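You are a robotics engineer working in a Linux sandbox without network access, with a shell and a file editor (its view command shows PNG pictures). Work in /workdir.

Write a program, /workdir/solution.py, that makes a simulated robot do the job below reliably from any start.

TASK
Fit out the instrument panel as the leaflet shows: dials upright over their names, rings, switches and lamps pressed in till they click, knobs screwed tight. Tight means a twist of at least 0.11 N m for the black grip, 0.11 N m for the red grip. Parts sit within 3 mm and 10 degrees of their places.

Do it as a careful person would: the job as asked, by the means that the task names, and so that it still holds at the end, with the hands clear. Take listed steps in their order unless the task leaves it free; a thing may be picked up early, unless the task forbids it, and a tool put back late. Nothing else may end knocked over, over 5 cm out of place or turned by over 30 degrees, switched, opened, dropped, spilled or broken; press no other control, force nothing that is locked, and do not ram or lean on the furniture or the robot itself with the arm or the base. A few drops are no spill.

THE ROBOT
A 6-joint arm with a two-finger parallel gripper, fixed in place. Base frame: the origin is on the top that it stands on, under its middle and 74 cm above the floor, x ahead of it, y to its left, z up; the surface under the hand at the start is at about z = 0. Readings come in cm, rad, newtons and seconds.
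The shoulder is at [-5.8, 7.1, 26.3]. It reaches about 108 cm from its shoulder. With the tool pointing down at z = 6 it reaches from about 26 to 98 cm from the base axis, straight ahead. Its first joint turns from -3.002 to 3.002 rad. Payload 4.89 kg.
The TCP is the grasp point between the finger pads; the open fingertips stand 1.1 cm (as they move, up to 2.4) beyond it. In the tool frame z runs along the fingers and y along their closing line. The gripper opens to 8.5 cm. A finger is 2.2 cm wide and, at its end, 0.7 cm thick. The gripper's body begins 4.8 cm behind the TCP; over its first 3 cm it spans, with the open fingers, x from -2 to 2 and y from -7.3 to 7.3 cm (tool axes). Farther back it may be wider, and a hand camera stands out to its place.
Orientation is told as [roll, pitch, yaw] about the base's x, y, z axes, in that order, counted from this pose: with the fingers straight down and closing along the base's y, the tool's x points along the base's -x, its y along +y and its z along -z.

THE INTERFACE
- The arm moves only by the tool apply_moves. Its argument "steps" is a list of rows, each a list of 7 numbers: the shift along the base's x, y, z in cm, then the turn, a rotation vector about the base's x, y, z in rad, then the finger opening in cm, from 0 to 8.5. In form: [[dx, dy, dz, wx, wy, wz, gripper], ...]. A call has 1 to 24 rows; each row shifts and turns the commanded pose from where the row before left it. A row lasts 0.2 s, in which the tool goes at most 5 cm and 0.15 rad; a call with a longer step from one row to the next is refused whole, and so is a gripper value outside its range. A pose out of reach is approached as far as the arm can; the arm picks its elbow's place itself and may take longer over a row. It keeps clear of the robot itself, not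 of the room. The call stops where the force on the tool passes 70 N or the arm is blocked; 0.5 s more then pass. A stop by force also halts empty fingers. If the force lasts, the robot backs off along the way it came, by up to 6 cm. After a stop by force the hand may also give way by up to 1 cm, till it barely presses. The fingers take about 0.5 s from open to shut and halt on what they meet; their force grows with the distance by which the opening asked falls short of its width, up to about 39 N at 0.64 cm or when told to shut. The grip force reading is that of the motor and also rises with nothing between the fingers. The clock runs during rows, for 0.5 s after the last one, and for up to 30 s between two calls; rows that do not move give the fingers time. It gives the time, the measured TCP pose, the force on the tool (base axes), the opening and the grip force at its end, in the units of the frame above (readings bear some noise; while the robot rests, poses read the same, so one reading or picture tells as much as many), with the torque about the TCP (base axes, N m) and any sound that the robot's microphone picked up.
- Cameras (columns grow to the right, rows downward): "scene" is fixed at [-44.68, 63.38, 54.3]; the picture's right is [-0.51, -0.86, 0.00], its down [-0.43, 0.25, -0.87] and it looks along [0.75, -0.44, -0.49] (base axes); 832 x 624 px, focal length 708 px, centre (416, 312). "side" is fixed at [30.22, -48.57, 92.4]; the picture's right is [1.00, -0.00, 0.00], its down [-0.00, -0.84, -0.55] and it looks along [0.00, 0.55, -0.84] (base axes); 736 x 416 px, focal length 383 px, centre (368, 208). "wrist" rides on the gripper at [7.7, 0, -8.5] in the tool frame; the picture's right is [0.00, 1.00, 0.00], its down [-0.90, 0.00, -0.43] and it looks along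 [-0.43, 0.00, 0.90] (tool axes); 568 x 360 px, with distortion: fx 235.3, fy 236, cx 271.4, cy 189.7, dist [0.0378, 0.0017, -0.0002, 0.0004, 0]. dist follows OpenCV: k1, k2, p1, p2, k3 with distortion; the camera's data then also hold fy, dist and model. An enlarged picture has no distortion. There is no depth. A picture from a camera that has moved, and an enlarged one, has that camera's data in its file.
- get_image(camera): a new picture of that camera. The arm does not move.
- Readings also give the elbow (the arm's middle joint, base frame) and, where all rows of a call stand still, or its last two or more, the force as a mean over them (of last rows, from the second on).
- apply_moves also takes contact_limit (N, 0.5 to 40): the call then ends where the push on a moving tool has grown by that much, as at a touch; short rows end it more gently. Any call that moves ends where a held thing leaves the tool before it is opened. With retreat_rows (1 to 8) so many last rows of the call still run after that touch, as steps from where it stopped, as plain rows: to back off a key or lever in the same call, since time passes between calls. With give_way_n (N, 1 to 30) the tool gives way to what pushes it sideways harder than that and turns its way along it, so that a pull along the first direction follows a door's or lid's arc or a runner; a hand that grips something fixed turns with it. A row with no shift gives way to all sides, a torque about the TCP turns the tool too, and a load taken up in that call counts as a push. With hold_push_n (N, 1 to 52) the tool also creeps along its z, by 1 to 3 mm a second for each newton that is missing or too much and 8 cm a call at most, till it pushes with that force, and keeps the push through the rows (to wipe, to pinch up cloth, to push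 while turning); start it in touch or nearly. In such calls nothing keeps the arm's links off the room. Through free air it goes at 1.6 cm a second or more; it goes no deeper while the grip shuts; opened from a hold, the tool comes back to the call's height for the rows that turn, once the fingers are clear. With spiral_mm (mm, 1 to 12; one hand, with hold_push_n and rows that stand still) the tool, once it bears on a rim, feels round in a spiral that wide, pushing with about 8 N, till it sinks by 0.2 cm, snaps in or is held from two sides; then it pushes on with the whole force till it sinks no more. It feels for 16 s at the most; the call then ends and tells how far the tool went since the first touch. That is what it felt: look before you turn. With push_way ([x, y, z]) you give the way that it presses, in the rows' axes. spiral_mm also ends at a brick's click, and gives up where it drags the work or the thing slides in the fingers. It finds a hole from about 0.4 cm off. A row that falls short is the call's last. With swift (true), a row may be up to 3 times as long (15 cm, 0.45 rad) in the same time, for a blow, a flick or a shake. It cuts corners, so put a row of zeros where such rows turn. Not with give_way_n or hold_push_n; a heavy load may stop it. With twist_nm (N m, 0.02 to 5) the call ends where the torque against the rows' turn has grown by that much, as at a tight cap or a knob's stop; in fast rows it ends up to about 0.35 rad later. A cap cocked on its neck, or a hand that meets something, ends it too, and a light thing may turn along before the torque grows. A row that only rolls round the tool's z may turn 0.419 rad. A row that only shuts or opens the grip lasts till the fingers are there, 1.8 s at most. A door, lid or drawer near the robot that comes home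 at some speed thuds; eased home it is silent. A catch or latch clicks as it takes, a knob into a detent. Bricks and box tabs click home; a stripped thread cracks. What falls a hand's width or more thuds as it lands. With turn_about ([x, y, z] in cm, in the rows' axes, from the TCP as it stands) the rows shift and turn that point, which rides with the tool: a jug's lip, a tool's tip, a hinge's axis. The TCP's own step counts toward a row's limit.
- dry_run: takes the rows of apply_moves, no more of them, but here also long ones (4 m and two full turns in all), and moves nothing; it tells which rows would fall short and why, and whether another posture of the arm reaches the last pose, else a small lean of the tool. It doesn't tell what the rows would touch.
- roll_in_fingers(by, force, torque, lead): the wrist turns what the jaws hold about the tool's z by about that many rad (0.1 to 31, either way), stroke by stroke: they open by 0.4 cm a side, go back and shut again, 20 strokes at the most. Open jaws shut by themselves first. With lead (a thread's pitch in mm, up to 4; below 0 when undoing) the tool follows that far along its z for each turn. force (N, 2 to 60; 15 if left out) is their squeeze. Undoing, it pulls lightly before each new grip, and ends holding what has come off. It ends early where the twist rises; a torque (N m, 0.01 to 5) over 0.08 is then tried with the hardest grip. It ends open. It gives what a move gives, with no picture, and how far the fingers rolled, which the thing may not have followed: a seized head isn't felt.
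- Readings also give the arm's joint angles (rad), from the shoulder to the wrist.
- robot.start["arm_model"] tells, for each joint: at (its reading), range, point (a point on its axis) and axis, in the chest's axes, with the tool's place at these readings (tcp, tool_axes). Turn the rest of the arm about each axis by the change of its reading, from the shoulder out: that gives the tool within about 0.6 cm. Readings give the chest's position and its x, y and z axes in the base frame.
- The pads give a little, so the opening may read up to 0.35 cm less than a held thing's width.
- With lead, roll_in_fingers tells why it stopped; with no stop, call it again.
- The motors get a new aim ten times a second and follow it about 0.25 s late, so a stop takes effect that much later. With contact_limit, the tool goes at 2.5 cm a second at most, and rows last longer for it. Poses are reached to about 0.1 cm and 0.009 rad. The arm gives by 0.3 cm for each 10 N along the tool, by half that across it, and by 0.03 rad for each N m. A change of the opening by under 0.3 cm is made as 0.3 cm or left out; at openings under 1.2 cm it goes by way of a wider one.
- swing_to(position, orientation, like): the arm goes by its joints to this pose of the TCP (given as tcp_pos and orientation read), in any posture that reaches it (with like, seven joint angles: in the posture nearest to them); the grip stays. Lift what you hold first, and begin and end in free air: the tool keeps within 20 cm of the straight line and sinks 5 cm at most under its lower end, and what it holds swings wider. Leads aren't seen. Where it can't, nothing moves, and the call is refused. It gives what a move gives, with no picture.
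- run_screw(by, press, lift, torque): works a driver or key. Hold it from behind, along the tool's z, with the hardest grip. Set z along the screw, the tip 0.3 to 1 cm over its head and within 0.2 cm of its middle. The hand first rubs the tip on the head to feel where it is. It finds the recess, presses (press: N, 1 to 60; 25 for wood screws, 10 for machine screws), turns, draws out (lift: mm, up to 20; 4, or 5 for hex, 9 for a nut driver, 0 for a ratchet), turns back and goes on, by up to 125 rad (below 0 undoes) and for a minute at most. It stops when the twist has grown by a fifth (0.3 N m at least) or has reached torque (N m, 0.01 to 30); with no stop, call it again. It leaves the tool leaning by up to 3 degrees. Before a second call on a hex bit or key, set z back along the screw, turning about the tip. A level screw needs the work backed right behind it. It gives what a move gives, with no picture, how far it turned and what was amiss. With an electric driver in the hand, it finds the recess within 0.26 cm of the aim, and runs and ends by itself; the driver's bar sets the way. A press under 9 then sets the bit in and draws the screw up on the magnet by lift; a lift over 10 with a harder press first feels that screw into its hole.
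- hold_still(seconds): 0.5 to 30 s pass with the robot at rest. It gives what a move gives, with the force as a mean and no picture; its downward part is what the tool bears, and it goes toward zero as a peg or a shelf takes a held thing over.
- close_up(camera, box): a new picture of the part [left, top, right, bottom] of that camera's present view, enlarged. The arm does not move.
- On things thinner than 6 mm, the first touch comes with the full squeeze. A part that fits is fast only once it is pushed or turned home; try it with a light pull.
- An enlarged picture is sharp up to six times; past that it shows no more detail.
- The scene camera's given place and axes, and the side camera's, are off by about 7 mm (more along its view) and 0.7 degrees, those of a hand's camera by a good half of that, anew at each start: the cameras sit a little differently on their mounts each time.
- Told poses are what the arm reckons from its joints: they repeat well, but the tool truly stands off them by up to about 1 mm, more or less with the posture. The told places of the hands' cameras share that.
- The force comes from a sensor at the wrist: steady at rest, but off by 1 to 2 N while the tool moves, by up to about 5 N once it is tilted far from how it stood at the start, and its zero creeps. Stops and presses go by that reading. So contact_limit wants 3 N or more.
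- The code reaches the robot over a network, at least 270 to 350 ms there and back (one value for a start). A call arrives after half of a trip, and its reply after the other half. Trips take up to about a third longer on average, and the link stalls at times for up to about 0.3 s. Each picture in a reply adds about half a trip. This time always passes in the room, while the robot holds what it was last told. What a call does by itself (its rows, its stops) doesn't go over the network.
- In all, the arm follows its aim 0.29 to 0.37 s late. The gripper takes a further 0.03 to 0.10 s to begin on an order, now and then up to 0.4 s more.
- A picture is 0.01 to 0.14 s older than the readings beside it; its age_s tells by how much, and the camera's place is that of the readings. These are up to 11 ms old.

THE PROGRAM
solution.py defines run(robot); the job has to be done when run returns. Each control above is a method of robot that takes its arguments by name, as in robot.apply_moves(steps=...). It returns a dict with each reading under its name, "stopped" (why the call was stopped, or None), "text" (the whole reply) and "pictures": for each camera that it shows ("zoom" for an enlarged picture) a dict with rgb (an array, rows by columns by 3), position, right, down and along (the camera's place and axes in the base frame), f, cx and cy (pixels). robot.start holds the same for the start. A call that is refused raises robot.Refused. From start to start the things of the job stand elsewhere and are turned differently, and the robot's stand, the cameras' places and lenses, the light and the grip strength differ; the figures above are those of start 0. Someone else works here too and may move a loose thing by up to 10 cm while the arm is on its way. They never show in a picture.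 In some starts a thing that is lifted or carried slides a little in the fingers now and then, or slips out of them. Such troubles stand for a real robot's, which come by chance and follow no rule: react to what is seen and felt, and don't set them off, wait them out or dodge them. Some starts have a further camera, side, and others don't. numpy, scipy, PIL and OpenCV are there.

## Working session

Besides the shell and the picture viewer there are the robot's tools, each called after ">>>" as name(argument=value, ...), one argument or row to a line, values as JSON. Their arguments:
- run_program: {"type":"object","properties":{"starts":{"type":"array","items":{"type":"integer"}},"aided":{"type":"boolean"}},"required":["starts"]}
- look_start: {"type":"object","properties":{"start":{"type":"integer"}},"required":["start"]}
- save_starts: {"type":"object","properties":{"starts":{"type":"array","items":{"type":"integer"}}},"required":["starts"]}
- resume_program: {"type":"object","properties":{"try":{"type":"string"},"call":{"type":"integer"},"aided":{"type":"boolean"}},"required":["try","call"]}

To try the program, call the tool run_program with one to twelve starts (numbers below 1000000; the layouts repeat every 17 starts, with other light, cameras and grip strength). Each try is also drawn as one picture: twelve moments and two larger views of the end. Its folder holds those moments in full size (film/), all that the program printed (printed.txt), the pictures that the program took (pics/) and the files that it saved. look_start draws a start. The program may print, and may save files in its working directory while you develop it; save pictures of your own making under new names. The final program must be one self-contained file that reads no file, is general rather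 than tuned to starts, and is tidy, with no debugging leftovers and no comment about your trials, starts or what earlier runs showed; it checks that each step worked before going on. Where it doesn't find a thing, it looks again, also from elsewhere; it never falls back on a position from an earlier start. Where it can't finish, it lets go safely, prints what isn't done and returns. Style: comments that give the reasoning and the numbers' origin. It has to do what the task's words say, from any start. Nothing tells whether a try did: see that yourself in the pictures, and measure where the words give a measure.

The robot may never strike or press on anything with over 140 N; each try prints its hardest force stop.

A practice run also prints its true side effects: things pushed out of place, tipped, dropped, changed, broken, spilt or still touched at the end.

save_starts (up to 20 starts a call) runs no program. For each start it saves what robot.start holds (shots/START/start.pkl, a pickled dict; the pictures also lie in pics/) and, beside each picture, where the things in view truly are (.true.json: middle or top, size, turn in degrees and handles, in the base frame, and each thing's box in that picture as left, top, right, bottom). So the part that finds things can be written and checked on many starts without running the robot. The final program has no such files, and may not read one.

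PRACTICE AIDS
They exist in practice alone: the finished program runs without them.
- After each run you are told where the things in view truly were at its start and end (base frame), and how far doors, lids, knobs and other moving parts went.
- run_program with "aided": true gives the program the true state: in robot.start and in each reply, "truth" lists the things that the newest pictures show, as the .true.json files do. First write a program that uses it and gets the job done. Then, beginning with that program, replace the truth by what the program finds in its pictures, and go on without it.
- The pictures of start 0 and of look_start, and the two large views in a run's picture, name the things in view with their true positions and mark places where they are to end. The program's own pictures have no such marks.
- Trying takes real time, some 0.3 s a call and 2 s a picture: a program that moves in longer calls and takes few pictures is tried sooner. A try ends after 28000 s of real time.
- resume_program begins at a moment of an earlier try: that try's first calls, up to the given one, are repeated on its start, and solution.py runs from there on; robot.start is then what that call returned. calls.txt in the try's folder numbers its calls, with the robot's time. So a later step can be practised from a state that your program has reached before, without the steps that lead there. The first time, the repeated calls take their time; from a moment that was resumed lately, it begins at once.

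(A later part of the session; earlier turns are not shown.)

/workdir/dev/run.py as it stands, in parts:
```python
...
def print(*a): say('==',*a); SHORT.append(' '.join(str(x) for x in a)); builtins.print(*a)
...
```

>>> run_program(
  starts=[8996,8997,8998,8999,9000,9001,9002,9003,9004,9005,9006,9007],
)

```text
start 8996: the program ran to its end; ended at 1455 s after 614 calls; force stops 0; side effects: none; picture: runs/039_start8996/film.png
truly, at the start (base frame, cm): fuel gauge middle [76.3, -28.9, 1.7], turned -153.0 degrees; speed gauge middle [77.0, -11.8, 1.7], turned 164.0 degrees; horizon gauge middle [85.3, -29.4, 1.7], turned 155.0 degrees; altitude gauge middle [98.4, -18.5, 1.7], turned -101.0 degrees; engine gauge middle [89.6, -11.4, 1.7], turned 170.0 degrees; starter key middle [23.0, -38.5, 2.6], turned -180.0 degrees; bezel ring middle [42.2, -8.5, 0.8], turned 145.0 degrees; bezel ring middle [25.2, -10.0, 0.8], turned -148.0 degrees; bezel ring middle [24.8, -20.5, 0.8], turned -143.0 degrees; bezel ring middle [31.0, -30.2, 0.8], turned -175.0 degrees; bezel ring middle [18.0, -30.9, 0.8], turned 159.0 degrees; toggle middle [91.5, -38.5, 2.6], turned -180.0 degrees; toggle middle [87.0, -38.5, 2.6], turned -180.0 degrees; toggle middle [82.5, -38.5, 2.6], turned -180.0 degrees; red lens middle [18.5, -38.5, 2.4], turned -180.0 degrees; green lens middle [27.5, -38.5, 2.4], turned -180.0 degrees
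truly, at the end (base frame, cm): fuel gauge middle [68.8, -28.7, 3.5], turned -180.0 degrees; speed gauge middle [62.8, -34.5, 3.5], turned -180.0 degrees; horizon gauge middle [55.0, -35.7, 3.5], turned 180.0 degrees; altitude gauge middle [47.2, -34.5, 3.5], turned -179.0 degrees; engine gauge middle [41.3, -28.7, 3.5], turned -180.0 degrees; starter key middle [55.0, -28.5, 4.9], turned -179.0 degrees; bezel ring middle [62.8, -34.5, 4.8], turned 175.0 degrees; bezel ring middle [41.3, -28.7, 4.8], turned -103.0 degrees; bezel ring middle [47.2, -34.5, 4.8], turned -98.0 degrees; bezel ring middle [68.7, -28.7, 4.8], turned -175.0 degrees; bezel ring middle [55.0, -35.7, 4.8], turned -126.0 degrees; toggle middle [50.5, -23.5, 4.5], turned -180.0 degrees; toggle middle [55.0, -23.5, 4.5], turned -180.0 degrees; toggle middle [59.5, -23.5, 4.5], turned 180.0 degrees; red lens middle [59.5, -28.5, 4.3], turned 180.0 degrees; green lens middle [50.5, -28.5, 4.3], turned 180.0 degrees
The panel is fitted out.

start 8997: the program ran to its end; ended at 1492 s after 655 calls; force stops 0; side effects: none; picture: runs/039_start8997/film.png
truly, at the start (base frame, cm): fuel gauge middle [40.7, 28.3, 1.7], turned -62.0 degrees; speed gauge middle [32.0, 35.2, 1.7], turned -160.0 degrees; horizon gauge middle [33.6, 46.3, 1.7], turned -88.0 degrees; altitude gauge middle [25.4, 53.2, 1.7], turned -13.0 degrees; engine gauge middle [15.7, 42.0, 1.7], turned -115.0 degrees; starter key middle [43.5, -22.0, 2.6], turned -90.0 degrees; bezel ring middle [22.3, -12.5, 0.8], turned -72.0 degrees; bezel ring middle [17.7, -22.5, 0.8], turned -86.0 degrees; bezel ring middle [19.3, -34.6, 0.8], turned -91.0 degrees; bezel ring middle [35.6, -14.6, 0.8], turned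 -106.0 degrees; bezel ring middle [27.1, -21.5, 0.8], turned -68.0 degrees; toggle middle [43.5, 46.5, 2.6], turned -90.0 degrees; toggle middle [43.5, 42.0, 2.6], turned -90.0 degrees; toggle middle [43.5, 37.5, 2.6], turned -90.0 degrees; red lens middle [43.5, -26.5, 2.4], turned -90.0 degrees; green lens middle [43.5, -17.5, 2.4], turned -90.0 degrees
truly, at the end (base frame, cm): fuel gauge middle [33.7, 23.8, 3.5], turned -89.0 degrees; speed gauge middle [39.5, 17.8, 3.5], turned -90.0 degrees; horizon gauge middle [40.7, 10.0, 3.5], turned -90.0 degrees; altitude gauge middle [39.5, 2.3, 3.5], turned -90.0 degrees; engine gauge middle [33.7, -3.7, 3.5], turned -90.0 degrees; starter key middle [33.5, 10.1, 4.9], turned -90.0 degrees; bezel ring middle [40.7, 10.0, 4.8], turned 18.0 degrees; bezel ring middle [33.7, -3.7, 4.8], turned -86.0 degrees; bezel ring middle [39.5, 2.2, 4.8], turned 44.0 degrees; bezel ring middle [33.7, 23.7, 4.8], turned -61.0 degrees; bezel ring middle [39.5, 17.8, 4.8], turned 22.0 degrees; toggle middle [28.5, 14.5, 4.5], turned -90.0 degrees; toggle middle [28.5, 5.5, 4.5], turned -90.0 degrees; toggle middle [28.5, 10.0, 4.5], turned -90.0 degrees; red lens middle [33.5, 14.5, 4.3], turned 15.0 degrees; green lens middle [33.5, 5.5, 4.3], turned -44.0 degrees
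The panel is fitted out.

start 8998: the program ran to its end; ended at 1405 s after 613 calls; force stops 0; side effects: none; picture: runs/039_start8998/film.png
truly, at the start (base frame, cm): fuel gauge middle [37.5, 30.8, 1.7], turned -77.0 degrees; speed gauge middle [15.8, 29.3, 1.7], turned -161.0 degrees; horizon gauge middle [36.9, 40.3, 1.7], turned -89.0 degrees; altitude gauge middle [21.4, 52.2, 1.7], turned -4.0 degrees; engine gauge middle [18.0, 38.5, 1.7], turned -121.0 degrees; starter key middle [43.5, -22.0, 2.6], turned -90.0 degrees; bezel ring middle [18.7, -14.2, 0.8], turned -107.0 degrees; bezel ring middle [24.8, -23.5, 0.8], turned -112.0 degrees; bezel ring middle [24.8, -35.7, 0.8], turned -122.0 degrees; bezel ring middle [33.2, -13.1, 0.8], turned -105.0 degrees; bezel ring middle [35.4, -26.2, 0.8], turned -104.0 degrees; toggle middle [43.5, 46.5, 2.6], turned -90.0 degrees; toggle middle [43.5, 42.0, 2.6], turned -90.0 degrees; toggle middle [43.5, 37.5, 2.6], turned -90.0 degrees; red lens middle [43.5, -26.5, 2.4], turned -90.0 degrees; green lens middle [43.5, -17.5, 2.4], turned -90.0 degrees
truly, at the end (base frame, cm): fuel gauge middle [33.6, 23.7, 3.5], turned -89.0 degrees; speed gauge middle [39.5, 17.8, 3.5], turned -90.0 degrees; horizon gauge middle [40.6, 10.0, 3.5], turned -90.0 degrees; altitude gauge middle [39.5, 2.2, 3.5], turned -90.0 degrees; engine gauge middle [33.7, -3.7, 3.5], turned -90.0 degrees; starter key middle [33.4, 10.0, 4.9], turned -90.0 degrees; bezel ring middle [33.7, -3.7, 4.8], turned -106.0 degrees; bezel ring middle [40.7, 10.0, 4.8], turned 23.0 degrees; bezel ring middle [39.5, 2.2, 4.8], turned -47.0 degrees; bezel ring middle [33.7, 23.7, 4.8], turned 29.0 degrees; bezel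 ring middle [39.5, 17.8, 4.8], turned -45.0 degrees; toggle middle [28.5, 14.5, 4.5], turned -90.0 degrees; toggle middle [28.5, 10.0, 4.5], turned -90.0 degrees; toggle middle [28.5, 5.5, 4.5], turned -90.0 degrees; red lens middle [33.5, 14.5, 4.3], turned -61.0 degrees; green lens middle [33.5, 5.5, 4.3], turned -60.0 degrees
The panel is fitted out.

start 8999: the program ran to its end; ended at 1644 s after 725 calls; force stops 0; side effects: none; picture: runs/039_start8999/film.png
truly, at the start (base frame, cm): fuel gauge middle [43.3, 19.5, 1.7], turned -54.0 degrees; speed gauge middle [20.5, 19.5, 1.7], turned -141.0 degrees; horizon gauge middle [35.3, 26.7, 1.7], turned -88.0 degrees; altitude gauge middle [12.0, 36.1, 1.7], turned -64.0 degrees; engine gauge middle [24.7, 28.1, 1.7], turned -92.0 degrees; starter key middle [43.5, -32.0, 2.6], turned -90.0 degrees; bezel ring middle [16.8, -12.3, 0.8], turned -92.0 degrees; bezel ring middle [19.5, -22.3, 0.8], turned -56.0 degrees; bezel ring middle [12.6, -34.1, 0.8], turned -93.0 degrees; bezel ring middle [43.9, -17.3, 0.8], turned -99.0 degrees; bezel ring middle [35.1, -34.8, 0.8], turned -53.0 degrees; toggle middle [43.5, 36.5, 2.6], turned -90.0 degrees; toggle middle [43.5, 32.0, 2.6], turned -90.0 degrees; toggle middle [43.5, 27.5, 2.6], turned -90.0 degrees; red lens middle [43.5, -36.5, 2.4], turned -90.0 degrees; green lens middle [43.5, -27.5, 2.4], turned -90.0 degrees
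truly, at the end (base frame, cm): fuel gauge middle [33.7, 13.7, 3.5], turned -89.0 degrees; speed gauge middle [39.5, 7.8, 3.5], turned -91.0 degrees; horizon gauge middle [40.7, 0.0, 3.5], turned -90.0 degrees; altitude gauge middle [39.4, -7.8, 3.5], turned -90.0 degrees; engine gauge middle [33.7, -13.7, 3.5], turned -90.0 degrees; starter key middle [33.5, 0.0, 4.9], turned -90.0 degrees; bezel ring middle [33.7, -13.7, 4.8], turned -48.0 degrees; bezel ring middle [33.7, 13.7, 4.8], turned 123.0 degrees; bezel ring middle [40.7, 0.0, 4.8], turned 42.0 degrees; bezel ring middle [39.5, -7.8, 4.8], turned -114.0 degrees; bezel ring middle [39.5, 7.8, 4.8], turned 24.0 degrees; toggle middle [28.5, 0.0, 4.5], turned -90.0 degrees; toggle middle [28.5, -4.5, 4.5], turned -90.0 degrees; toggle middle [28.5, 4.5, 4.5], turned -90.0 degrees; red lens middle [33.5, 4.5, 4.3], turned -45.0 degrees; green lens middle [33.5, -4.5, 4.3], turned -60.0 degrees
The panel is fitted out.

start 9000: the program ran to its end; ended at 1574 s after 668 calls; force stops 0; side effects: none; picture: runs/039_start9000/film.png
truly, at the start (base frame, cm): fuel gauge middle [25.4, 35.5, 1.7], turned -33.0 degrees; speed gauge middle [10.5, 31.1, 1.7], turned -50.0 degrees; horizon gauge middle [7.5, 40.2, 1.7], turned -56.0 degrees; altitude gauge middle [-10.0, 34.3, 1.7], turned -2.0 degrees; engine gauge middle [0.9, 32.8, 1.7], turned -48.0 degrees; starter key middle [60.5, 1.1, 2.6], turned -45.0 degrees; bezel ring middle [34.1, -6.7, 0.8], turned -53.0 degrees; bezel ring middle [42.4, -11.2, 0.8], turned -27.0 degrees; bezel ring middle [50.2, -24.9, 0.8], turned -28.0 degrees; bezel ring middle [47.1, 1.1, 0.8], turned -44.0 degrees; bezel ring middle [58.9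, -6.5, 0.8], turned -59.0 degrees; toggle middle [12.0, 49.5, 2.6], turned -45.0 degrees; toggle middle [15.2, 46.3, 2.6], turned -45.0 degrees; toggle middle [18.4, 43.1, 2.6], turned -45.0 degrees; red lens middle [63.6, -2.1, 2.4], turned -45.0 degrees; green lens middle [57.3, 4.2, 2.4], turned -45.0 degrees
truly, at the end (base frame, cm): fuel gauge middle [21.2, 26.4, 3.5], turned -44.0 degrees; speed gauge middle [29.5, 26.4, 3.5], turned -42.0 degrees; horizon gauge middle [35.8, 21.7, 3.5], turned -45.0 degrees; altitude gauge middle [40.5, 15.3, 3.5], turned -42.0 degrees; engine gauge middle [40.6, 7.1, 3.5], turned -45.0 degrees; starter key middle [30.7, 16.6, 4.9], turned -45.0 degrees; bezel ring middle [40.6, 7.1, 4.8], turned -22.0 degrees; bezel ring middle [40.5, 15.3, 4.8], turned -27.0 degrees; bezel ring middle [29.5, 26.4, 4.8], turned 107.0 degrees; bezel ring middle [21.2, 26.4, 4.8], turned -29.0 degrees; bezel ring middle [35.9, 21.7, 4.8], turned -66.0 degrees; toggle middle [24.0, 16.3, 4.5], turned -45.0 degrees; toggle middle [30.4, 9.9, 4.5], turned -45.0 degrees; toggle middle [27.2, 13.1, 4.5], turned -45.0 degrees; red lens middle [27.6, 19.8, 4.3], turned 0.0 degrees; green lens middle [33.9, 13.4, 4.3], turned 0.0 degrees
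The panel is fitted out.

start 9001: the program ran to its end; ended at 1349 s after 598 calls; force stops 0; side effects: none; picture: runs/039_start9001/film.png
truly, at the start (base frame, cm): fuel gauge middle [14.4, 34.5, 1.7], turned 2.0 degrees; speed gauge middle [4.2, 18.8, 1.7], turned -105.0 degrees; horizon gauge middle [9.0, 26.5, 1.7], turned -36.0 degrees; altitude gauge middle [-12.1, 33.2, 1.7], turned 26.0 degrees; engine gauge middle [1.3, 35.0, 1.7], turned -65.0 degrees; starter key middle [60.5, 1.1, 2.6], turned -45.0 degrees; bezel ring middle [40.2, -8.5, 0.8], turned -65.0 degrees; bezel ring middle [45.8, -15.7, 0.8], turned -10.0 degrees; bezel ring middle [55.6, -22.1, 0.8], turned -64.0 degrees; bezel ring middle [49.6, 6.5, 0.8], turned -62.0 degrees; bezel ring middle [54.6, -10.1, 0.8], turned -41.0 degrees; toggle middle [12.0, 49.5, 2.6], turned -45.0 degrees; toggle middle [15.2, 46.3, 2.6], turned -45.0 degrees; toggle middle [18.4, 43.1, 2.6], turned -45.0 degrees; red lens middle [63.6, -2.1, 2.4], turned -45.0 degrees; green lens middle [57.3, 4.2, 2.4], turned -45.0 degrees
truly, at the end (base frame, cm): fuel gauge middle [21.2, 26.4, 3.5], turned -44.0 degrees; speed gauge middle [29.5, 26.4, 3.5], turned -45.0 degrees; horizon gauge middle [35.9, 21.7, 3.5], turned -42.0 degrees; altitude gauge middle [40.6, 15.3, 3.5], turned -45.0 degrees; engine gauge middle [40.6, 7.1, 3.5], turned -45.0 degrees; starter key middle [30.7, 16.7, 4.9], turned -45.0 degrees; bezel ring middle [35.9, 21.7, 4.8], turned 25.0 degrees; bezel ring middle [40.6, 7.1, 4.8], turned 35.0 degrees; bezel ring middle [40.5, 15.3, 4.8], turned 11.0 degrees; bezel ring middle [21.2, 26.4, 4.8], turned -62.0 degrees; bezel ring middle [29.5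, 26.4, 4.8], turned -11.0 degrees; toggle middle [24.0, 16.3, 4.5], turned -45.0 degrees; toggle middle [30.4, 9.9, 4.5], turned -45.0 degrees; toggle middle [27.2, 13.1, 4.5], turned -45.0 degrees; red lens middle [27.6, 19.8, 4.3], turned 0.0 degrees; green lens middle [33.9, 13.4, 4.3], turned -60.0 degrees
The panel is fitted out.

start 9002: the program ran to its end; ended at 1492 s after 626 calls; force stops 0; side effects: none; picture: runs/039_start9002/film.png
truly, at the start (base frame, cm): fuel gauge middle [18.6, 34.1, 1.7], turned -23.0 degrees; horizon gauge middle [7.3, 23.7, 1.7], turned -49.0 degrees; altitude gauge middle [-9.1, 42.8, 1.7], turned 34.0 degrees; engine gauge middle [6.3, 36.3, 1.7], turned -65.0 degrees; starter key middle [60.5, 1.0, 2.6], turned -45.0 degrees; bezel ring middle [32.8, -9.0, 0.8], turned -65.0 degrees; bezel ring middle [41.5, -20.6, 0.8], turned -16.0 degrees; bezel ring middle [48.3, -13.9, 0.8], turned -43.0 degrees; bezel ring middle [47.1, 3.7, 0.8], turned -80.0 degrees; bezel ring middle [42.5, -5.0, 0.8], turned -44.0 degrees; toggle middle [12.0, 49.5, 2.6], turned -45.0 degrees; toggle middle [15.2, 46.3, 2.6], turned -45.0 degrees; toggle middle [18.4, 43.1, 2.6], turned -45.0 degrees; red lens middle [63.6, -2.1, 2.4], turned -45.0 degrees; green lens middle [57.3, 4.2, 2.4], turned -45.0 degrees; black grip middle [61.7, -10.5, 0.9], turned -38.0 degrees
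truly, at the end (base frame, cm): fuel gauge middle [21.2, 26.4, 3.5], turned -44.0 degrees; speed gauge middle [29.5, 26.4, 3.5], turned -45.0 degrees; horizon gauge middle [35.9, 21.7, 3.5], turned -45.0 degrees; altitude gauge middle [40.6, 15.3, 3.5], turned -45.0 degrees; engine gauge middle [40.6, 7.1, 3.5], turned -45.0 degrees; starter key middle [30.7, 16.6, 4.9], turned -45.0 degrees; bezel ring middle [40.5, 15.3, 4.8], turned 11.0 degrees; bezel ring middle [40.6, 7.1, 4.8], turned 59.0 degrees; bezel ring middle [35.9, 21.7, 4.8], turned 46.0 degrees; bezel ring middle [21.2, 26.4, 4.8], turned -79.0 degrees; bezel ring middle [29.5, 26.4, 4.8], turned 61.0 degrees; toggle middle [24.0, 16.3, 4.5], turned -45.0 degrees; toggle middle [30.4, 9.9, 4.5], turned -45.0 degrees; toggle middle [27.2, 13.1, 4.5], turned -45.0 degrees; red lens middle [27.6, 19.8, 4.3], turned 0.0 degrees; green lens middle [33.9, 13.4, 4.3], turned -45.0 degrees
The panel is fitted out.

start 9003: the program ran to its end; ended at 1373 s after 622 calls; force stops 1, the hardest at 82 N; side effects: none; picture: runs/039_start9003/film.png
truly, at the start (base frame, cm): fuel gauge middle [34.6, 73.5, 1.7], turned -68.0 degrees; speed gauge middle [26.7, 75.4, 1.7], turned -93.0 degrees; horizon gauge middle [33.2, 83.2, 1.7], turned -96.0 degrees; altitude gauge middle [26.3, 91.8, 1.7], turned -61.0 degrees; engine gauge middle [15.1, 80.9, 1.7], turned -136.0 degrees; starter key middle [43.5, 18.0, 2.6], turned -90.0 degrees; bezel ring middle [17.9, 25.6, 0.8], turned -111.0 degrees; bezel ring middle [19.8, 15.7, 0.8], turned -109.0 degrees; bezel ring middle [34.4, 5.8, 0.8], turned -91.0 degrees; bezel ring middle [31.8, 24.0, 0.8], turned -63.0 degrees; bezel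 ring middle [35.6, 14.6, 0.8], turned -86.0 degrees; toggle middle [43.5, 86.5, 2.6], turned -90.0 degrees; toggle middle [43.5, 82.0, 2.6], turned -90.0 degrees; toggle middle [43.5, 77.5, 2.6], turned -90.0 degrees; red lens middle [43.5, 13.5, 2.4], turned -90.0 degrees; green lens middle [43.5, 22.5, 2.4], turned -90.0 degrees
truly, at the end (base frame, cm): fuel gauge middle [33.7, 63.7, 3.5], turned -90.0 degrees; speed gauge middle [39.5, 57.9, 3.5], turned -90.0 degrees; horizon gauge middle [40.8, 50.0, 3.5], turned -90.0 degrees; altitude gauge middle [39.6, 42.2, 3.5], turned -90.0 degrees; engine gauge middle [33.8, 36.3, 3.5], turned -90.0 degrees; starter key middle [33.5, 50.0, 4.9], turned -89.0 degrees; bezel ring middle [39.5, 42.2, 4.8], turned -81.0 degrees; bezel ring middle [33.7, 36.3, 4.8], turned -94.0 degrees; bezel ring middle [40.7, 50.0, 4.8], turned -36.0 degrees; bezel ring middle [33.7, 63.7, 4.8], turned -78.0 degrees; bezel ring middle [39.5, 57.8, 4.8], turned 4.0 degrees; toggle middle [28.5, 45.5, 4.5], turned -90.0 degrees; toggle middle [28.5, 50.0, 4.5], turned -90.0 degrees; toggle middle [28.5, 54.5, 4.5], turned -90.0 degrees; red lens middle [33.5, 54.5, 4.3], turned 0.0 degrees; green lens middle [33.5, 45.5, 4.3], turned -75.0 degrees
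The panel is fitted out.

start 9004: the program ran to its end; ended at 1468 s after 620 calls; force stops 0; side effects: none; picture: runs/039_start9004/film.png
truly, at the start (base frame, cm): fuel gauge middle [34.7, 72.8, 1.7], turned -50.0 degrees; speed gauge middle [16.9, 64.7, 1.7], turned -116.0 degrees; horizon gauge middle [36.5, 80.2, 1.7], turned -93.0 degrees; altitude gauge middle [21.8, 95.1, 1.7], turned -29.0 degrees; engine gauge middle [18.7, 78.0, 1.7], turned -92.0 degrees; starter key middle [43.5, 18.0, 2.6], turned -90.0 degrees; bezel ring middle [15.7, 32.9, 0.8], turned -57.0 degrees; bezel ring middle [25.1, 21.5, 0.8], turned -60.0 degrees; bezel ring middle [35.3, 3.1, 0.8], turned -85.0 degrees; bezel ring middle [45.1, 33.6, 0.8], turned -117.0 degrees; bezel ring middle [37.6, 24.4, 0.8], turned -83.0 degrees; toggle middle [43.5, 86.5, 2.6], turned -90.0 degrees; toggle middle [43.5, 82.0, 2.6], turned -90.0 degrees; toggle middle [43.5, 77.5, 2.6], turned -90.0 degrees; red lens middle [43.5, 13.5, 2.4], turned -90.0 degrees; green lens middle [43.5, 22.5, 2.4], turned -90.0 degrees
truly, at the end (base frame, cm): fuel gauge middle [33.7, 63.7, 3.5], turned -90.0 degrees; speed gauge middle [39.5, 57.9, 3.5], turned -90.0 degrees; horizon gauge middle [40.7, 50.1, 3.5], turned -90.0 degrees; altitude gauge middle [39.5, 42.2, 3.5], turned -90.0 degrees; engine gauge middle [33.7, 36.3, 3.5], turned -90.0 degrees; starter key middle [33.5, 50.0, 4.9], turned -90.0 degrees; bezel ring middle [40.7, 50.0, 4.8], turned -86.0 degrees; bezel ring middle [33.7, 36.3, 4.8], turned -30.0 degrees; bezel ring middle [39.5, 42.2, 4.8], turned -55.0 degrees; bezel ring middle [33.7, 63.7, 4.8], turned -57.0 degrees; bezel ring middle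 [39.5, 57.8, 4.8], turned -69.0 degrees; toggle middle [28.5, 45.5, 4.5], turned -90.0 degrees; toggle middle [28.5, 50.0, 4.5], turned -90.0 degrees; toggle middle [28.5, 54.5, 4.5], turned -90.0 degrees; red lens middle [33.5, 54.5, 4.3], turned 0.0 degrees; green lens middle [33.5, 45.5, 4.3], turned -75.0 degrees
The panel is fitted out.

start 9005: the program ran to its end; ended at 1451 s after 605 calls; force stops 0; side effects: none; picture: runs/039_start9005/film.png
truly, at the start (base frame, cm): fuel gauge middle [18.5, 35.4, 1.7], turned -34.0 degrees; speed gauge middle [8.4, 19.0, 1.7], turned -65.0 degrees; horizon gauge middle [10.8, 29.7, 1.7], turned -53.0 degrees; altitude gauge middle [-12.7, 32.2, 1.7], turned 3.0 degrees; engine gauge middle [6.6, 44.2, 1.7], turned -36.0 degrees; starter key middle [60.5, 1.1, 2.6], turned -45.0 degrees; bezel ring middle [38.9, -13.4, 0.8], turned -43.0 degrees; bezel ring middle [48.6, -11.7, 0.8], turned -48.0 degrees; bezel ring middle [63.5, -16.7, 0.8], turned -48.0 degrees; bezel ring middle [48.6, 5.8, 0.8], turned -54.0 degrees; bezel ring middle [54.0, -3.5, 0.8], turned -12.0 degrees; toggle middle [12.0, 49.5, 2.6], turned -45.0 degrees; toggle middle [15.2, 46.3, 2.6], turned -45.0 degrees; toggle middle [18.4, 43.1, 2.6], turned -45.0 degrees; red lens middle [63.6, -2.1, 2.4], turned -45.0 degrees; green lens middle [57.3, 4.2, 2.4], turned -45.0 degrees
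truly, at the end (base frame, cm): fuel gauge middle [21.2, 26.5, 3.5], turned -45.0 degrees; speed gauge middle [29.5, 26.4, 3.5], turned -45.0 degrees; horizon gauge middle [35.8, 21.7, 3.5], turned -45.0 degrees; altitude gauge middle [40.6, 15.3, 3.5], turned -45.0 degrees; engine gauge middle [40.6, 7.0, 3.5], turned -45.0 degrees; starter key middle [30.8, 16.7, 4.9], turned -45.0 degrees; bezel ring middle [40.6, 7.1, 4.8], turned 11.0 degrees; bezel ring middle [21.2, 26.4, 4.8], turned -34.0 degrees; bezel ring middle [40.5, 15.3, 4.8], turned -49.0 degrees; bezel ring middle [29.5, 26.4, 4.8], turned 7.0 degrees; bezel ring middle [35.9, 21.7, 4.8], turned 3.0 degrees; toggle middle [24.0, 16.3, 4.5], turned -45.0 degrees; toggle middle [30.4, 9.9, 4.5], turned -45.0 degrees; toggle middle [27.2, 13.1, 4.5], turned -45.0 degrees; red lens middle [27.6, 19.8, 4.3], turned 0.0 degrees; green lens middle [33.9, 13.4, 4.3], turned -45.0 degrees
The panel is fitted out.

start 9006: the program ran to its end; ended at 1540 s after 666 calls; force stops 0; side effects: none; picture: runs/039_start9006/film.png
truly, at the start (base frame, cm): fuel gauge middle [33.8, 35.0, 1.7], turned -76.0 degrees; speed gauge middle [12.4, 32.3, 1.7], turned -88.0 degrees; horizon gauge middle [34.0, 46.1, 1.7], turned -85.0 degrees; altitude gauge middle [27.3, 53.5, 1.7], turned -26.0 degrees; engine gauge middle [20.3, 41.6, 1.7], turned -82.0 degrees; starter key middle [43.5, -22.0, 2.6], turned -90.0 degrees; bezel ring middle [17.2, -5.2, 0.8], turned -90.0 degrees; bezel ring middle [22.8, -14.2, 0.8], turned -70.0 degrees; bezel ring middle [19.4, -34.1, 0.8], turned -101.0 degrees; bezel ring middle [39.1, -9.9, 0.8], turned -62.0 degrees; bezel ring middle [29.2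, -26.5, 0.8], turned -66.0 degrees; toggle middle [43.5, 46.5, 2.6], turned -90.0 degrees; toggle middle [43.5, 42.0, 2.6], turned -90.0 degrees; toggle middle [43.5, 37.5, 2.6], turned -90.0 degrees; red lens middle [43.5, -26.5, 2.4], turned -90.0 degrees; green lens middle [43.5, -17.5, 2.4], turned -90.0 degrees
truly, at the end (base frame, cm): fuel gauge middle [33.7, 23.6, 3.5], turned -90.0 degrees; speed gauge middle [39.5, 17.8, 3.5], turned -90.0 degrees; horizon gauge middle [40.7, 9.9, 3.5], turned -90.0 degrees; altitude gauge middle [39.5, 2.3, 3.5], turned -90.0 degrees; engine gauge middle [33.7, -3.7, 3.5], turned -90.0 degrees; starter key middle [33.5, 10.0, 4.9], turned -90.0 degrees; bezel ring middle [33.7, -3.7, 4.8], turned -89.0 degrees; bezel ring middle [40.7, 10.0, 4.8], turned 19.0 degrees; bezel ring middle [39.5, 2.2, 4.8], turned 33.0 degrees; bezel ring middle [39.5, 17.8, 4.8], turned 13.0 degrees; bezel ring middle [33.7, 23.7, 4.8], turned 83.0 degrees; toggle middle [28.5, 14.5, 4.5], turned -90.0 degrees; toggle middle [28.5, 10.0, 4.5], turned -90.0 degrees; toggle middle [28.5, 5.5, 4.5], turned -90.0 degrees; red lens middle [33.5, 14.5, 4.3], turned -45.0 degrees; green lens middle [33.5, 5.5, 4.3], turned -45.0 degrees
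The panel is fitted out.

start 9007: the program ran to its end; ended at 1369 s after 603 calls; force stops 0; side effects: none; picture: runs/039_start9007/film.png
truly, at the start (base frame, cm): fuel gauge middle [36.1, 49.9, 1.7], turned -67.0 degrees; speed gauge middle [14.2, 52.0, 1.7], turned -120.0 degrees; horizon gauge middle [22.2, 54.3, 1.7], turned -106.0 degrees; altitude gauge middle [35.5, 64.8, 1.7], turned -50.0 degrees; engine gauge middle [26.6, 63.5, 1.7], turned -123.0 degrees; starter key middle [43.5, -2.0, 2.6], turned -90.0 degrees; bezel ring middle [22.7, 8.0, 0.8], turned -71.0 degrees; bezel ring middle [17.4, -5.6, 0.8], turned -81.0 degrees; bezel ring middle [33.3, -18.1, 0.8], turned -91.0 degrees; bezel ring middle [36.7, 5.3, 0.8], turned -87.0 degrees; bezel ring middle [27.4, -5.0, 0.8], turned -81.0 degrees; toggle middle [43.5, 66.5, 2.6], turned -90.0 degrees; toggle middle [43.5, 62.0, 2.6], turned -90.0 degrees; toggle middle [43.5, 57.5, 2.6], turned -90.0 degrees; red lens middle [43.5, -6.5, 2.4], turned -90.0 degrees; green lens middle [43.5, 2.5, 2.4], turned -90.0 degrees
truly, at the end (base frame, cm): fuel gauge middle [33.7, 43.7, 3.5], turned -90.0 degrees; speed gauge middle [39.5, 37.9, 3.5], turned -90.0 degrees; horizon gauge middle [40.7, 30.0, 3.5], turned -90.0 degrees; altitude gauge middle [39.5, 22.2, 3.5], turned -90.0 degrees; engine gauge middle [33.7, 16.2, 3.5], turned -91.0 degrees; starter key middle [33.5, 30.1, 4.9], turned -90.0 degrees; bezel ring middle [39.5, 22.2, 4.8], turned -11.0 degrees; bezel ring middle [33.7, 16.3, 4.8], turned -126.0 degrees; bezel ring middle [39.5, 37.8, 4.8], turned -81.0 degrees; bezel ring middle [33.7, 43.7, 4.8], turned 11.0 degrees; bezel ring middle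 [40.7, 30.0, 4.8], turned -56.0 degrees; toggle middle [28.5, 30.0, 4.5], turned -90.0 degrees; toggle middle [28.5, 25.5, 4.5], turned -90.0 degrees; toggle middle [28.5, 34.5, 4.5], turned -90.0 degrees; red lens middle [33.5, 34.5, 4.3], turned 0.0 degrees; green lens middle [33.5, 25.5, 4.3], turned -90.0 degrees
The panel is fitted out.
```

```bash
cd /workdir; cat dev/ends.py; python3 dev/ends.py 039; head -5 runs/039_start9003/calls.txt | cut -c1-200; grep -n -i "stop\|force" runs/039_start9003/calls.txt | head -5 | cut -c1-250; cat runs/039_start9003/printed.txt | head
```

```text
import sys,glob,cv2,numpy as np
ims=[]
for d in sorted(glob.glob('/workdir/runs/%s_*'%sys.argv[1])):
    im=cv2.imread(d+'/film.png')[600:,640:]
    cv2.putText(im,d.split('start')[-1],(8,24),0,0.8,(255,255,255),2); ims.append(cv2.resize(im,(560,350),interpolation=cv2.INTER_AREA))
while len(ims)%3: ims.append(ims[0]*0)
cv2.imwrite('/workdir/dev/m1.png',np.vstack([np.hstack(ims[i:i+3]) for i in range(0,len(ims),3)]))
1 1.4 s apply_moves
2 3.0 s dry_run
3 5.3 s apply_moves
4 5.7 s get_image
5 6.7 s close_up
The panel is fitted out.
```

View /workdir/dev/m1.png

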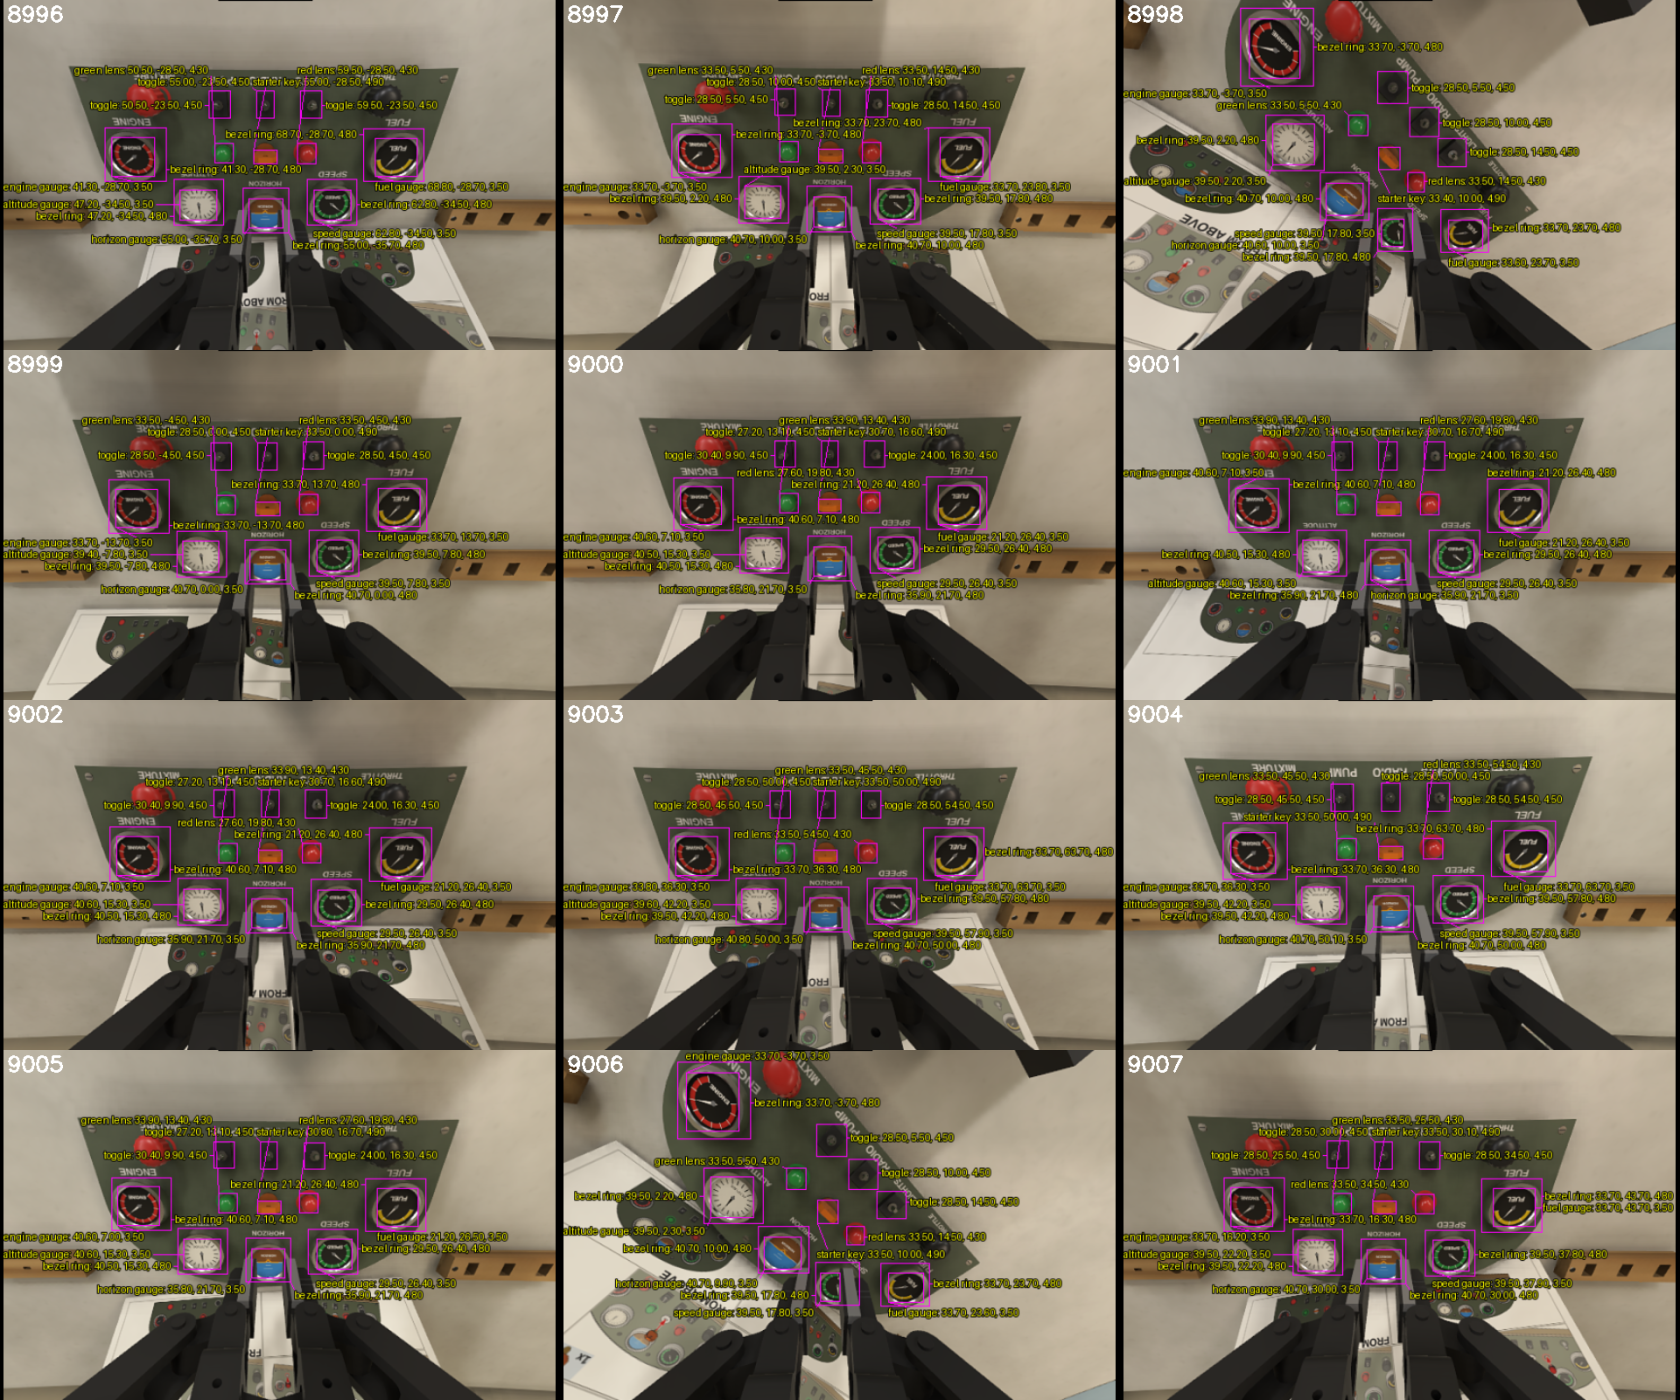

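```bash
cd /workdir; ls runs/039_start8998/film | tail -4; ls runs/039_start8998/pics | tail -3; python3 - <<'E'
import cv2,numpy as np,glob
ims=[]
for s in (8998,9006):
    im=cv2.imread(f'/workdir/runs/039_start{s}/film.png')[600:,640:]
    h,w=im.shape[:2]; c=im[int(h*.3):int(h*.75),int(w*.45):int(w*.85)]
    ims.append(cv2.resize(c,None,fx=2.6,fy=2.6,interpolation=cv2.INTER_CUBIC))
cv2.imwrite('/workdir/dev/m1.png',np.hstack(ims))
E
cat build.sh; ./build.sh
```

```text
08_772s.png
09_903s.png
10_1179s.png
11_1405s.png
651_zoom.png
670_zoom.json
670_zoom.png
#!/bin/sh
cd /workdir; cat src/*.py dev/devlog.py dev/run.py > solution.py; python3 -c "import solution"
```

View /workdir/dev/m1.png

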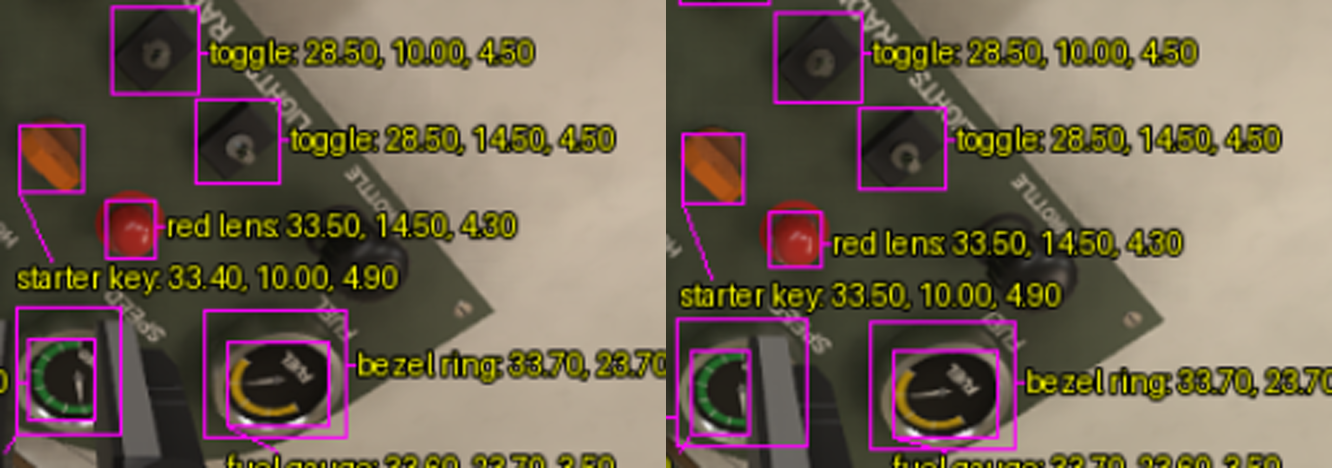

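>>> run_program(
  starts=[9003],
  aided=true,
)

```text
start 9003: the program ran to its end; ended at 1442 s after 643 calls; force stops 0; side effects: none; picture: runs/040_start9003/film.png
truly, at the start (base frame, cm): fuel gauge middle [34.6, 73.5, 1.7], turned -68.0 degrees; speed gauge middle [26.7, 75.4, 1.7], turned -93.0 degrees; horizon gauge middle [33.2, 83.2, 1.7], turned -96.0 degrees; altitude gauge middle [26.3, 91.8, 1.7], turned -61.0 degrees; engine gauge middle [15.1, 80.9, 1.7], turned -136.0 degrees; starter key middle [43.5, 18.0, 2.6], turned -90.0 degrees; bezel ring middle [17.9, 25.6, 0.8], turned -111.0 degrees; bezel ring middle [19.8, 15.7, 0.8], turned -109.0 degrees; bezel ring middle [34.4, 5.8, 0.8], turned -91.0 degrees; bezel ring middle [31.8, 24.0, 0.8], turned -63.0 degrees; bezel ring middle [35.6, 14.6, 0.8], turned -86.0 degrees; toggle middle [43.5, 86.5, 2.6], turned -90.0 degrees; toggle middle [43.5, 82.0, 2.6], turned -90.0 degrees; toggle middle [43.5, 77.5, 2.6], turned -90.0 degrees; red lens middle [43.5, 13.5, 2.4], turned -90.0 degrees; green lens middle [43.5, 22.5, 2.4], turned -90.0 degrees
truly, at the end (base frame, cm): fuel gauge middle [33.7, 63.7, 3.5], turned -89.0 degrees; speed gauge middle [39.5, 57.9, 3.5], turned -90.0 degrees; horizon gauge middle [40.7, 50.0, 3.5], turned -90.0 degrees; altitude gauge middle [39.5, 42.2, 3.5], turned -90.0 degrees; engine gauge middle [33.8, 36.3, 3.5], turned -90.0 degrees; starter key middle [33.6, 50.1, 4.9], turned -89.0 degrees; bezel ring middle [39.5, 42.2, 4.8], turned -81.0 degrees; bezel ring middle [33.7, 36.3, 4.8], turned -49.0 degrees; bezel ring middle [40.7, 50.0, 4.8], turned -47.0 degrees; bezel ring middle [33.7, 63.7, 4.8], turned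 -3.0 degrees; bezel ring middle [39.5, 57.8, 4.8], turned -25.0 degrees; toggle middle [28.5, 45.5, 4.5], turned -90.0 degrees; toggle middle [28.5, 50.0, 4.5], turned -90.0 degrees; toggle middle [28.5, 54.5, 4.5], turned -90.0 degrees; red lens middle [33.5, 54.5, 4.3], turned -22.0 degrees; green lens middle [33.5, 45.5, 4.3], turned -57.0 degrees
The panel is fitted out.
```

```bash
cd /workdir; cat src/*.py > solution.py; cmp solution.py bak/solution_039.py && echo clean; python3 - <<'E'
L=[l.split() for l in open('/workdir/runs/039_start9003/calls.txt')]
print(L[:2],set(len(l) for l in L))
t0=0; out=[]
for l in L:
    t=float(l[1]); c={'apply_moves':'m','dry_run':'D','get_image':'I','close_up':'Z','swing_to':'S','roll_in_fingers':'R'}.get(l[3],l[3])
    if c=='I': out.append('\n%s:'%l[0])
    out.append(c if c!='m' else '%.1f'%(t-t0)); t0=t
print(' '.join(out))
E
grep -n "passed its limit" -B4 runs/03[3-5]*/trace.txt | cut -c1-230 | head -20; grep -h "pressed" runs/040_start9003/short.txt | tr '\n' ' '
```

```text
clean
[['1', '1.4', 's', 'apply_moves'], ['2', '3.0', 's', 'dry_run']] {4}
1.4 D 2.3 
4: I Z D 1.9 Z D 2.9 Z D 2.7 Z D 5.8 1.5 Z D 5.8 1.5 S S S D 5.8 2.3 Z D 2.9 Z D 5.3 S S S D 2.5 
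39: I D 3.5 
42: I D 4.7 
45: I D 4.1 
48: I D D 2.0 
52: I Z 1.9 1.3 3.4 1.3 1.3 1.4 1.7 1.9 1.7 D D 1.9 1.3 1.4 1.3 5.7 2.4 1.8 1.3 Z D D 2.1 
77: I Z 2.1 1.3 3.3 1.4 1.3 1.3 2.3 1.9 1.8 D D 2.5 1.3 1.3 1.3 5.7 2.4 1.8 1.3 Z D D 2.7 
102: I Z 1.8 1.3 3.3 1.3 1.3 1.3 1.8 1.9 1.7 D D 3.1 1.4 1.3 1.3 5.7 2.5 1.7 1.3 Z D D 4.4 
127: I Z 2.5 5.7 4.0 1.3 1.3 1.3 1.7 2.0 1.7 D D 3.7 1.3 1.4 1.3 5.7 2.2 1.8 1.3 Z D D 3.6 
152: I Z 1.9 1.3 3.4 1.3 1.3 1.3 2.4 1.9 1.7 D D 3.7 1.3 1.4 1.3 5.7 2.3 1.7 1.3 Z D D 2.1 
177: I Z 1.7 1.4 4.9 1.3 1.3 1.4 1.7 1.9 1.8 D D 3.3 1.3 1.4 1.3 5.5 1.7 1.4 Z D D 1.6 1.3 1.3 1.4 3.2 3.0 1.1 1.3 D D 3.5 
211: I Z 2.0 1.3 4.9 1.4 1.3 1.3 1.7 1.9 1.8 D D 3.7 1.4 1.3 1.3 5.5 1.7 1.3 Z D D 1.5 1.3 1.4 1.3 3.3 2.1 1.4 D D 4.5 
244: I Z 2.0 1.3 4.9 1.3 1.3 1.4 1.7 1.9 1.7 D D 4.1 1.3 1.4 1.3 5.7 1.7 1.3 Z D D 1.5 1.4 1.3 1.3 3.1 2.1 2.1 1.1 1.3 D D 3.1 
279: I Z 2.0 5.8 4.1 1.3 1.7 2.0 1.7 D D 2.7 1.3 5.7 1.7 1.4 Z D 3.8 Z D D 1.4 1.3 1.3 1.5 3.1 2.2 1.1 1.3 D 4.5 S S S D D D D D D 3.4 
321: I Z 2.0 1.3 4.9 1.4 2.3 1.9 1.7 D D 2.5 1.4 1.3 1.3 5.7 1.4 1.7 1.3 Z D D 1.5 1.4 3.0 2.7 1.1 1.3 D 2.9 S S S D D 4.7 
357: I Z 1.7 1.3 3.5 1.3 1.4 1.3 1.7 1.9 1.8 D D 2.8 1.3 5.9 1.7 1.3 D D 4.0 1.3 1.3 1.3 3.1 2.1 3.0 1.2 1.3 D D 3.7 
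389: I Z 1.7 1.4 3.5 1.3 1.4 1.3 1.7 1.9 1.8 D D 3.1 1.3 1.3 1.3 5.9 1.7 1.3 D D 3.9 1.4 1.3 1.3 3.1 2.2 1.3 D D 4.0 
421: I Z 1.8 5.7 3.5 1.3 1.7 2.0 1.7 D D 3.5 1.3 5.6 1.7 1.4 D D 3.9 1.3 1.3 1.3 3.1 2.1 2.0 1.3 D D 3.1 
450: I Z 2.1 1.3 3.1 1.4 1.3 1.7 1.9 1.7 D D 3.7 1.4 1.3 1.3 5.4 1.7 1.3 D D 1.7 1.3 3.3 2.1 1.3 D D 3.4 
479: I Z 1.7 1.3 3.2 1.3 1.7 1.9 1.8 D D 2.5 1.4 5.5 1.7 1.3 D D 2.5 1.3 1.3 1.3 3.0 2.2 2.1 1.3 D D 3.4 
508: I Z 2.1 1.2 5.1 1.3 1.3 1.4 1.7 1.8 1.9 D D 2.7 
522: I Z D D 1.5 
527: I Z 2.1 1.1 5.1 1.3 1.4 1.3 1.7 1.9 1.7 D D 4.3 1.3 1.3 4.4 R R R 1.5 1.4 D D 2.9 
552: I Z 2.1 5.8 4.1 1.3 1.7 1.9 1.8 D D 3.5 5.7 5.8 5.7 1.6 1.7 1.9 D D 2.0 
573: I Z 1.9 1.1 5.1 1.4 1.3 1.3 1.8 1.9 1.7 D D 2.4 1.3 1.3 1.4 4.3 R R R 1.6 1.3 D D 3.9 
599: I Z 1.7 1.3 3.2 1.3 1.3 1.4 1.7 1.9 1.7 D D 2.9 1.3 1.3 1.3 5.8 1.5 1.7 1.3 Z D 3.7
runs/034_start7/trace.txt-1221-#1341 apply g/settle t 2874.7 p [49.1, 6.02, 2.8] o [-0.007, -0.648, 0.0] F [-2.9, 1.8, 0.6] T [-0.15, 0.02, -0.14] gap 3.04 0.1 
runs/034_start7/trace.txt-1222-#1342 apply g/settle t 2876.0 p [49.11, 5.99, 2.77] o [-0.007, -0.646, -0.002] F [-2.8, 2.4, 3.7] T [-0.13, 0.4, -0.21] gap 3.04 0.0 
runs/034_start7/trace.txt-1223-#1343 apply g/settle t 2877.3 p [49.15, 5.9, 2.82] o [-0.009, -0.646, -0.005] F [-4.8, 4.3, -1.1] T [-0.29, -0.16, -0.4] gap 3.04 0.1 
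runs/034_start7/trace.txt-1224-#1344 apply g/jaws t 2879.2 p [49.03, 5.91, 2.83] o [0.0, -0.625, 0.002] F [-4.99, 2.48, 4.75] T [-0.17, 0.1, -0.11] gap 1.8 40.5 
runs/034_start7/trace.txt:1225:    >> stopped in row 3: the force on the tool passed its limit at 78 N (the readings are from after the stop); the commanded pose is now the measured one
  pressed 24   pressed 24   pressed 24   pressed 24   pressed 24   pressed 37   pressed 24   pressed 37   pressed 24   pressed 37 
```

```bash
cd /workdir; cat > solution.py <<'E'
def run(robot):
    print(robot.start["text"])
E
```

```text
(no output)
```

>>> resume_program(
  try="039_start9003",
  call=383,
)

```text
start 9003: the program ran to its end; ended at 662 s after 0 calls; force stops 0; side effects: ip switch2 is still touched; picture: runs/041_start9003/film.png
truly, at the start (base frame, cm): fuel gauge middle [34.6, 73.5, 1.7], turned -68.0 degrees; speed gauge middle [26.7, 75.4, 1.7], turned -93.0 degrees; horizon gauge middle [33.2, 83.2, 1.7], turned -96.0 degrees; altitude gauge middle [26.3, 91.8, 1.7], turned -61.0 degrees; engine gauge middle [15.1, 80.9, 1.7], turned -136.0 degrees; starter key middle [43.5, 18.0, 2.6], turned -90.0 degrees; bezel ring middle [17.9, 25.6, 0.8], turned -111.0 degrees; bezel ring middle [19.8, 15.7, 0.8], turned -109.0 degrees; bezel ring middle [34.4, 5.8, 0.8], turned -91.0 degrees; bezel ring middle [31.8, 24.0, 0.8], turned -63.0 degrees; bezel ring middle [35.6, 14.6, 0.8], turned -86.0 degrees; toggle middle [43.5, 86.5, 2.6], turned -90.0 degrees; toggle middle [43.5, 82.0, 2.6], turned -90.0 degrees; toggle middle [43.5, 77.5, 2.6], turned -90.0 degrees; red lens middle [43.5, 13.5, 2.4], turned -90.0 degrees; green lens middle [43.5, 22.5, 2.4], turned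 -90.0 degrees
truly, at the end (base frame, cm): fuel gauge middle [33.7, 63.7, 3.5], turned -90.0 degrees; speed gauge middle [39.5, 57.9, 3.5], turned -90.0 degrees; horizon gauge middle [40.8, 50.0, 3.5], turned -90.0 degrees; altitude gauge middle [39.6, 42.2, 3.5], turned -90.0 degrees; engine gauge middle [33.8, 36.3, 3.5], turned -90.0 degrees; starter key middle [43.5, 18.0, 2.6], turned -90.0 degrees; bezel ring middle [39.5, 42.2, 4.8], turned -81.0 degrees; bezel ring middle [33.7, 36.3, 4.8], turned -94.0 degrees; bezel ring middle [40.7, 50.0, 4.8], turned -36.0 degrees; bezel ring middle [33.7, 63.7, 4.8], turned -78.0 degrees; bezel ring middle [39.5, 57.8, 4.8], turned 4.0 degrees; toggle middle [43.5, 86.5, 2.6], turned -90.0 degrees; toggle middle [43.5, 82.0, 2.6], turned -90.0 degrees; toggle middle [28.5, 54.5, 4.5], turned -90.0 degrees; red lens middle [43.5, 13.5, 2.4], turned -90.0 degrees; green lens middle [43.5, 22.5, 2.4], turned -90.0 degrees
time_s: 661.8
tcp_pos: [28.56, 54.59, 7.4]
orientation: [0.0, 0.005, 1.573]
contact_force: [-2.9, -9.2, 37.1]
mean force: [-2.68, -8.07, 34.52]
ft_torque: [-0.29, 0.28, -0.03]
finger_gap: 1.15
gripper_force: 8.1
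joint angles: [0.951, 0.571, 0.0, 1.89, 2.456, 1.574, -0.621]
elbow: [18.8, 19.11, 62.1]
joints allow a turn about the tool's z of: [3.665, -2.443]
chest position: [-0.01, -0.01, 26.3]
chest axes: [[1.0, 0.0, 0.0003], [0.0, 1.0, 0.0007], [-0.0003, -0.0007, 1.0]]
heard: snap
```

```bash
cd /workdir; cat src/*.py > solution.py; cmp solution.py bak/solution_039.py && echo clean
```

```text
clean
```

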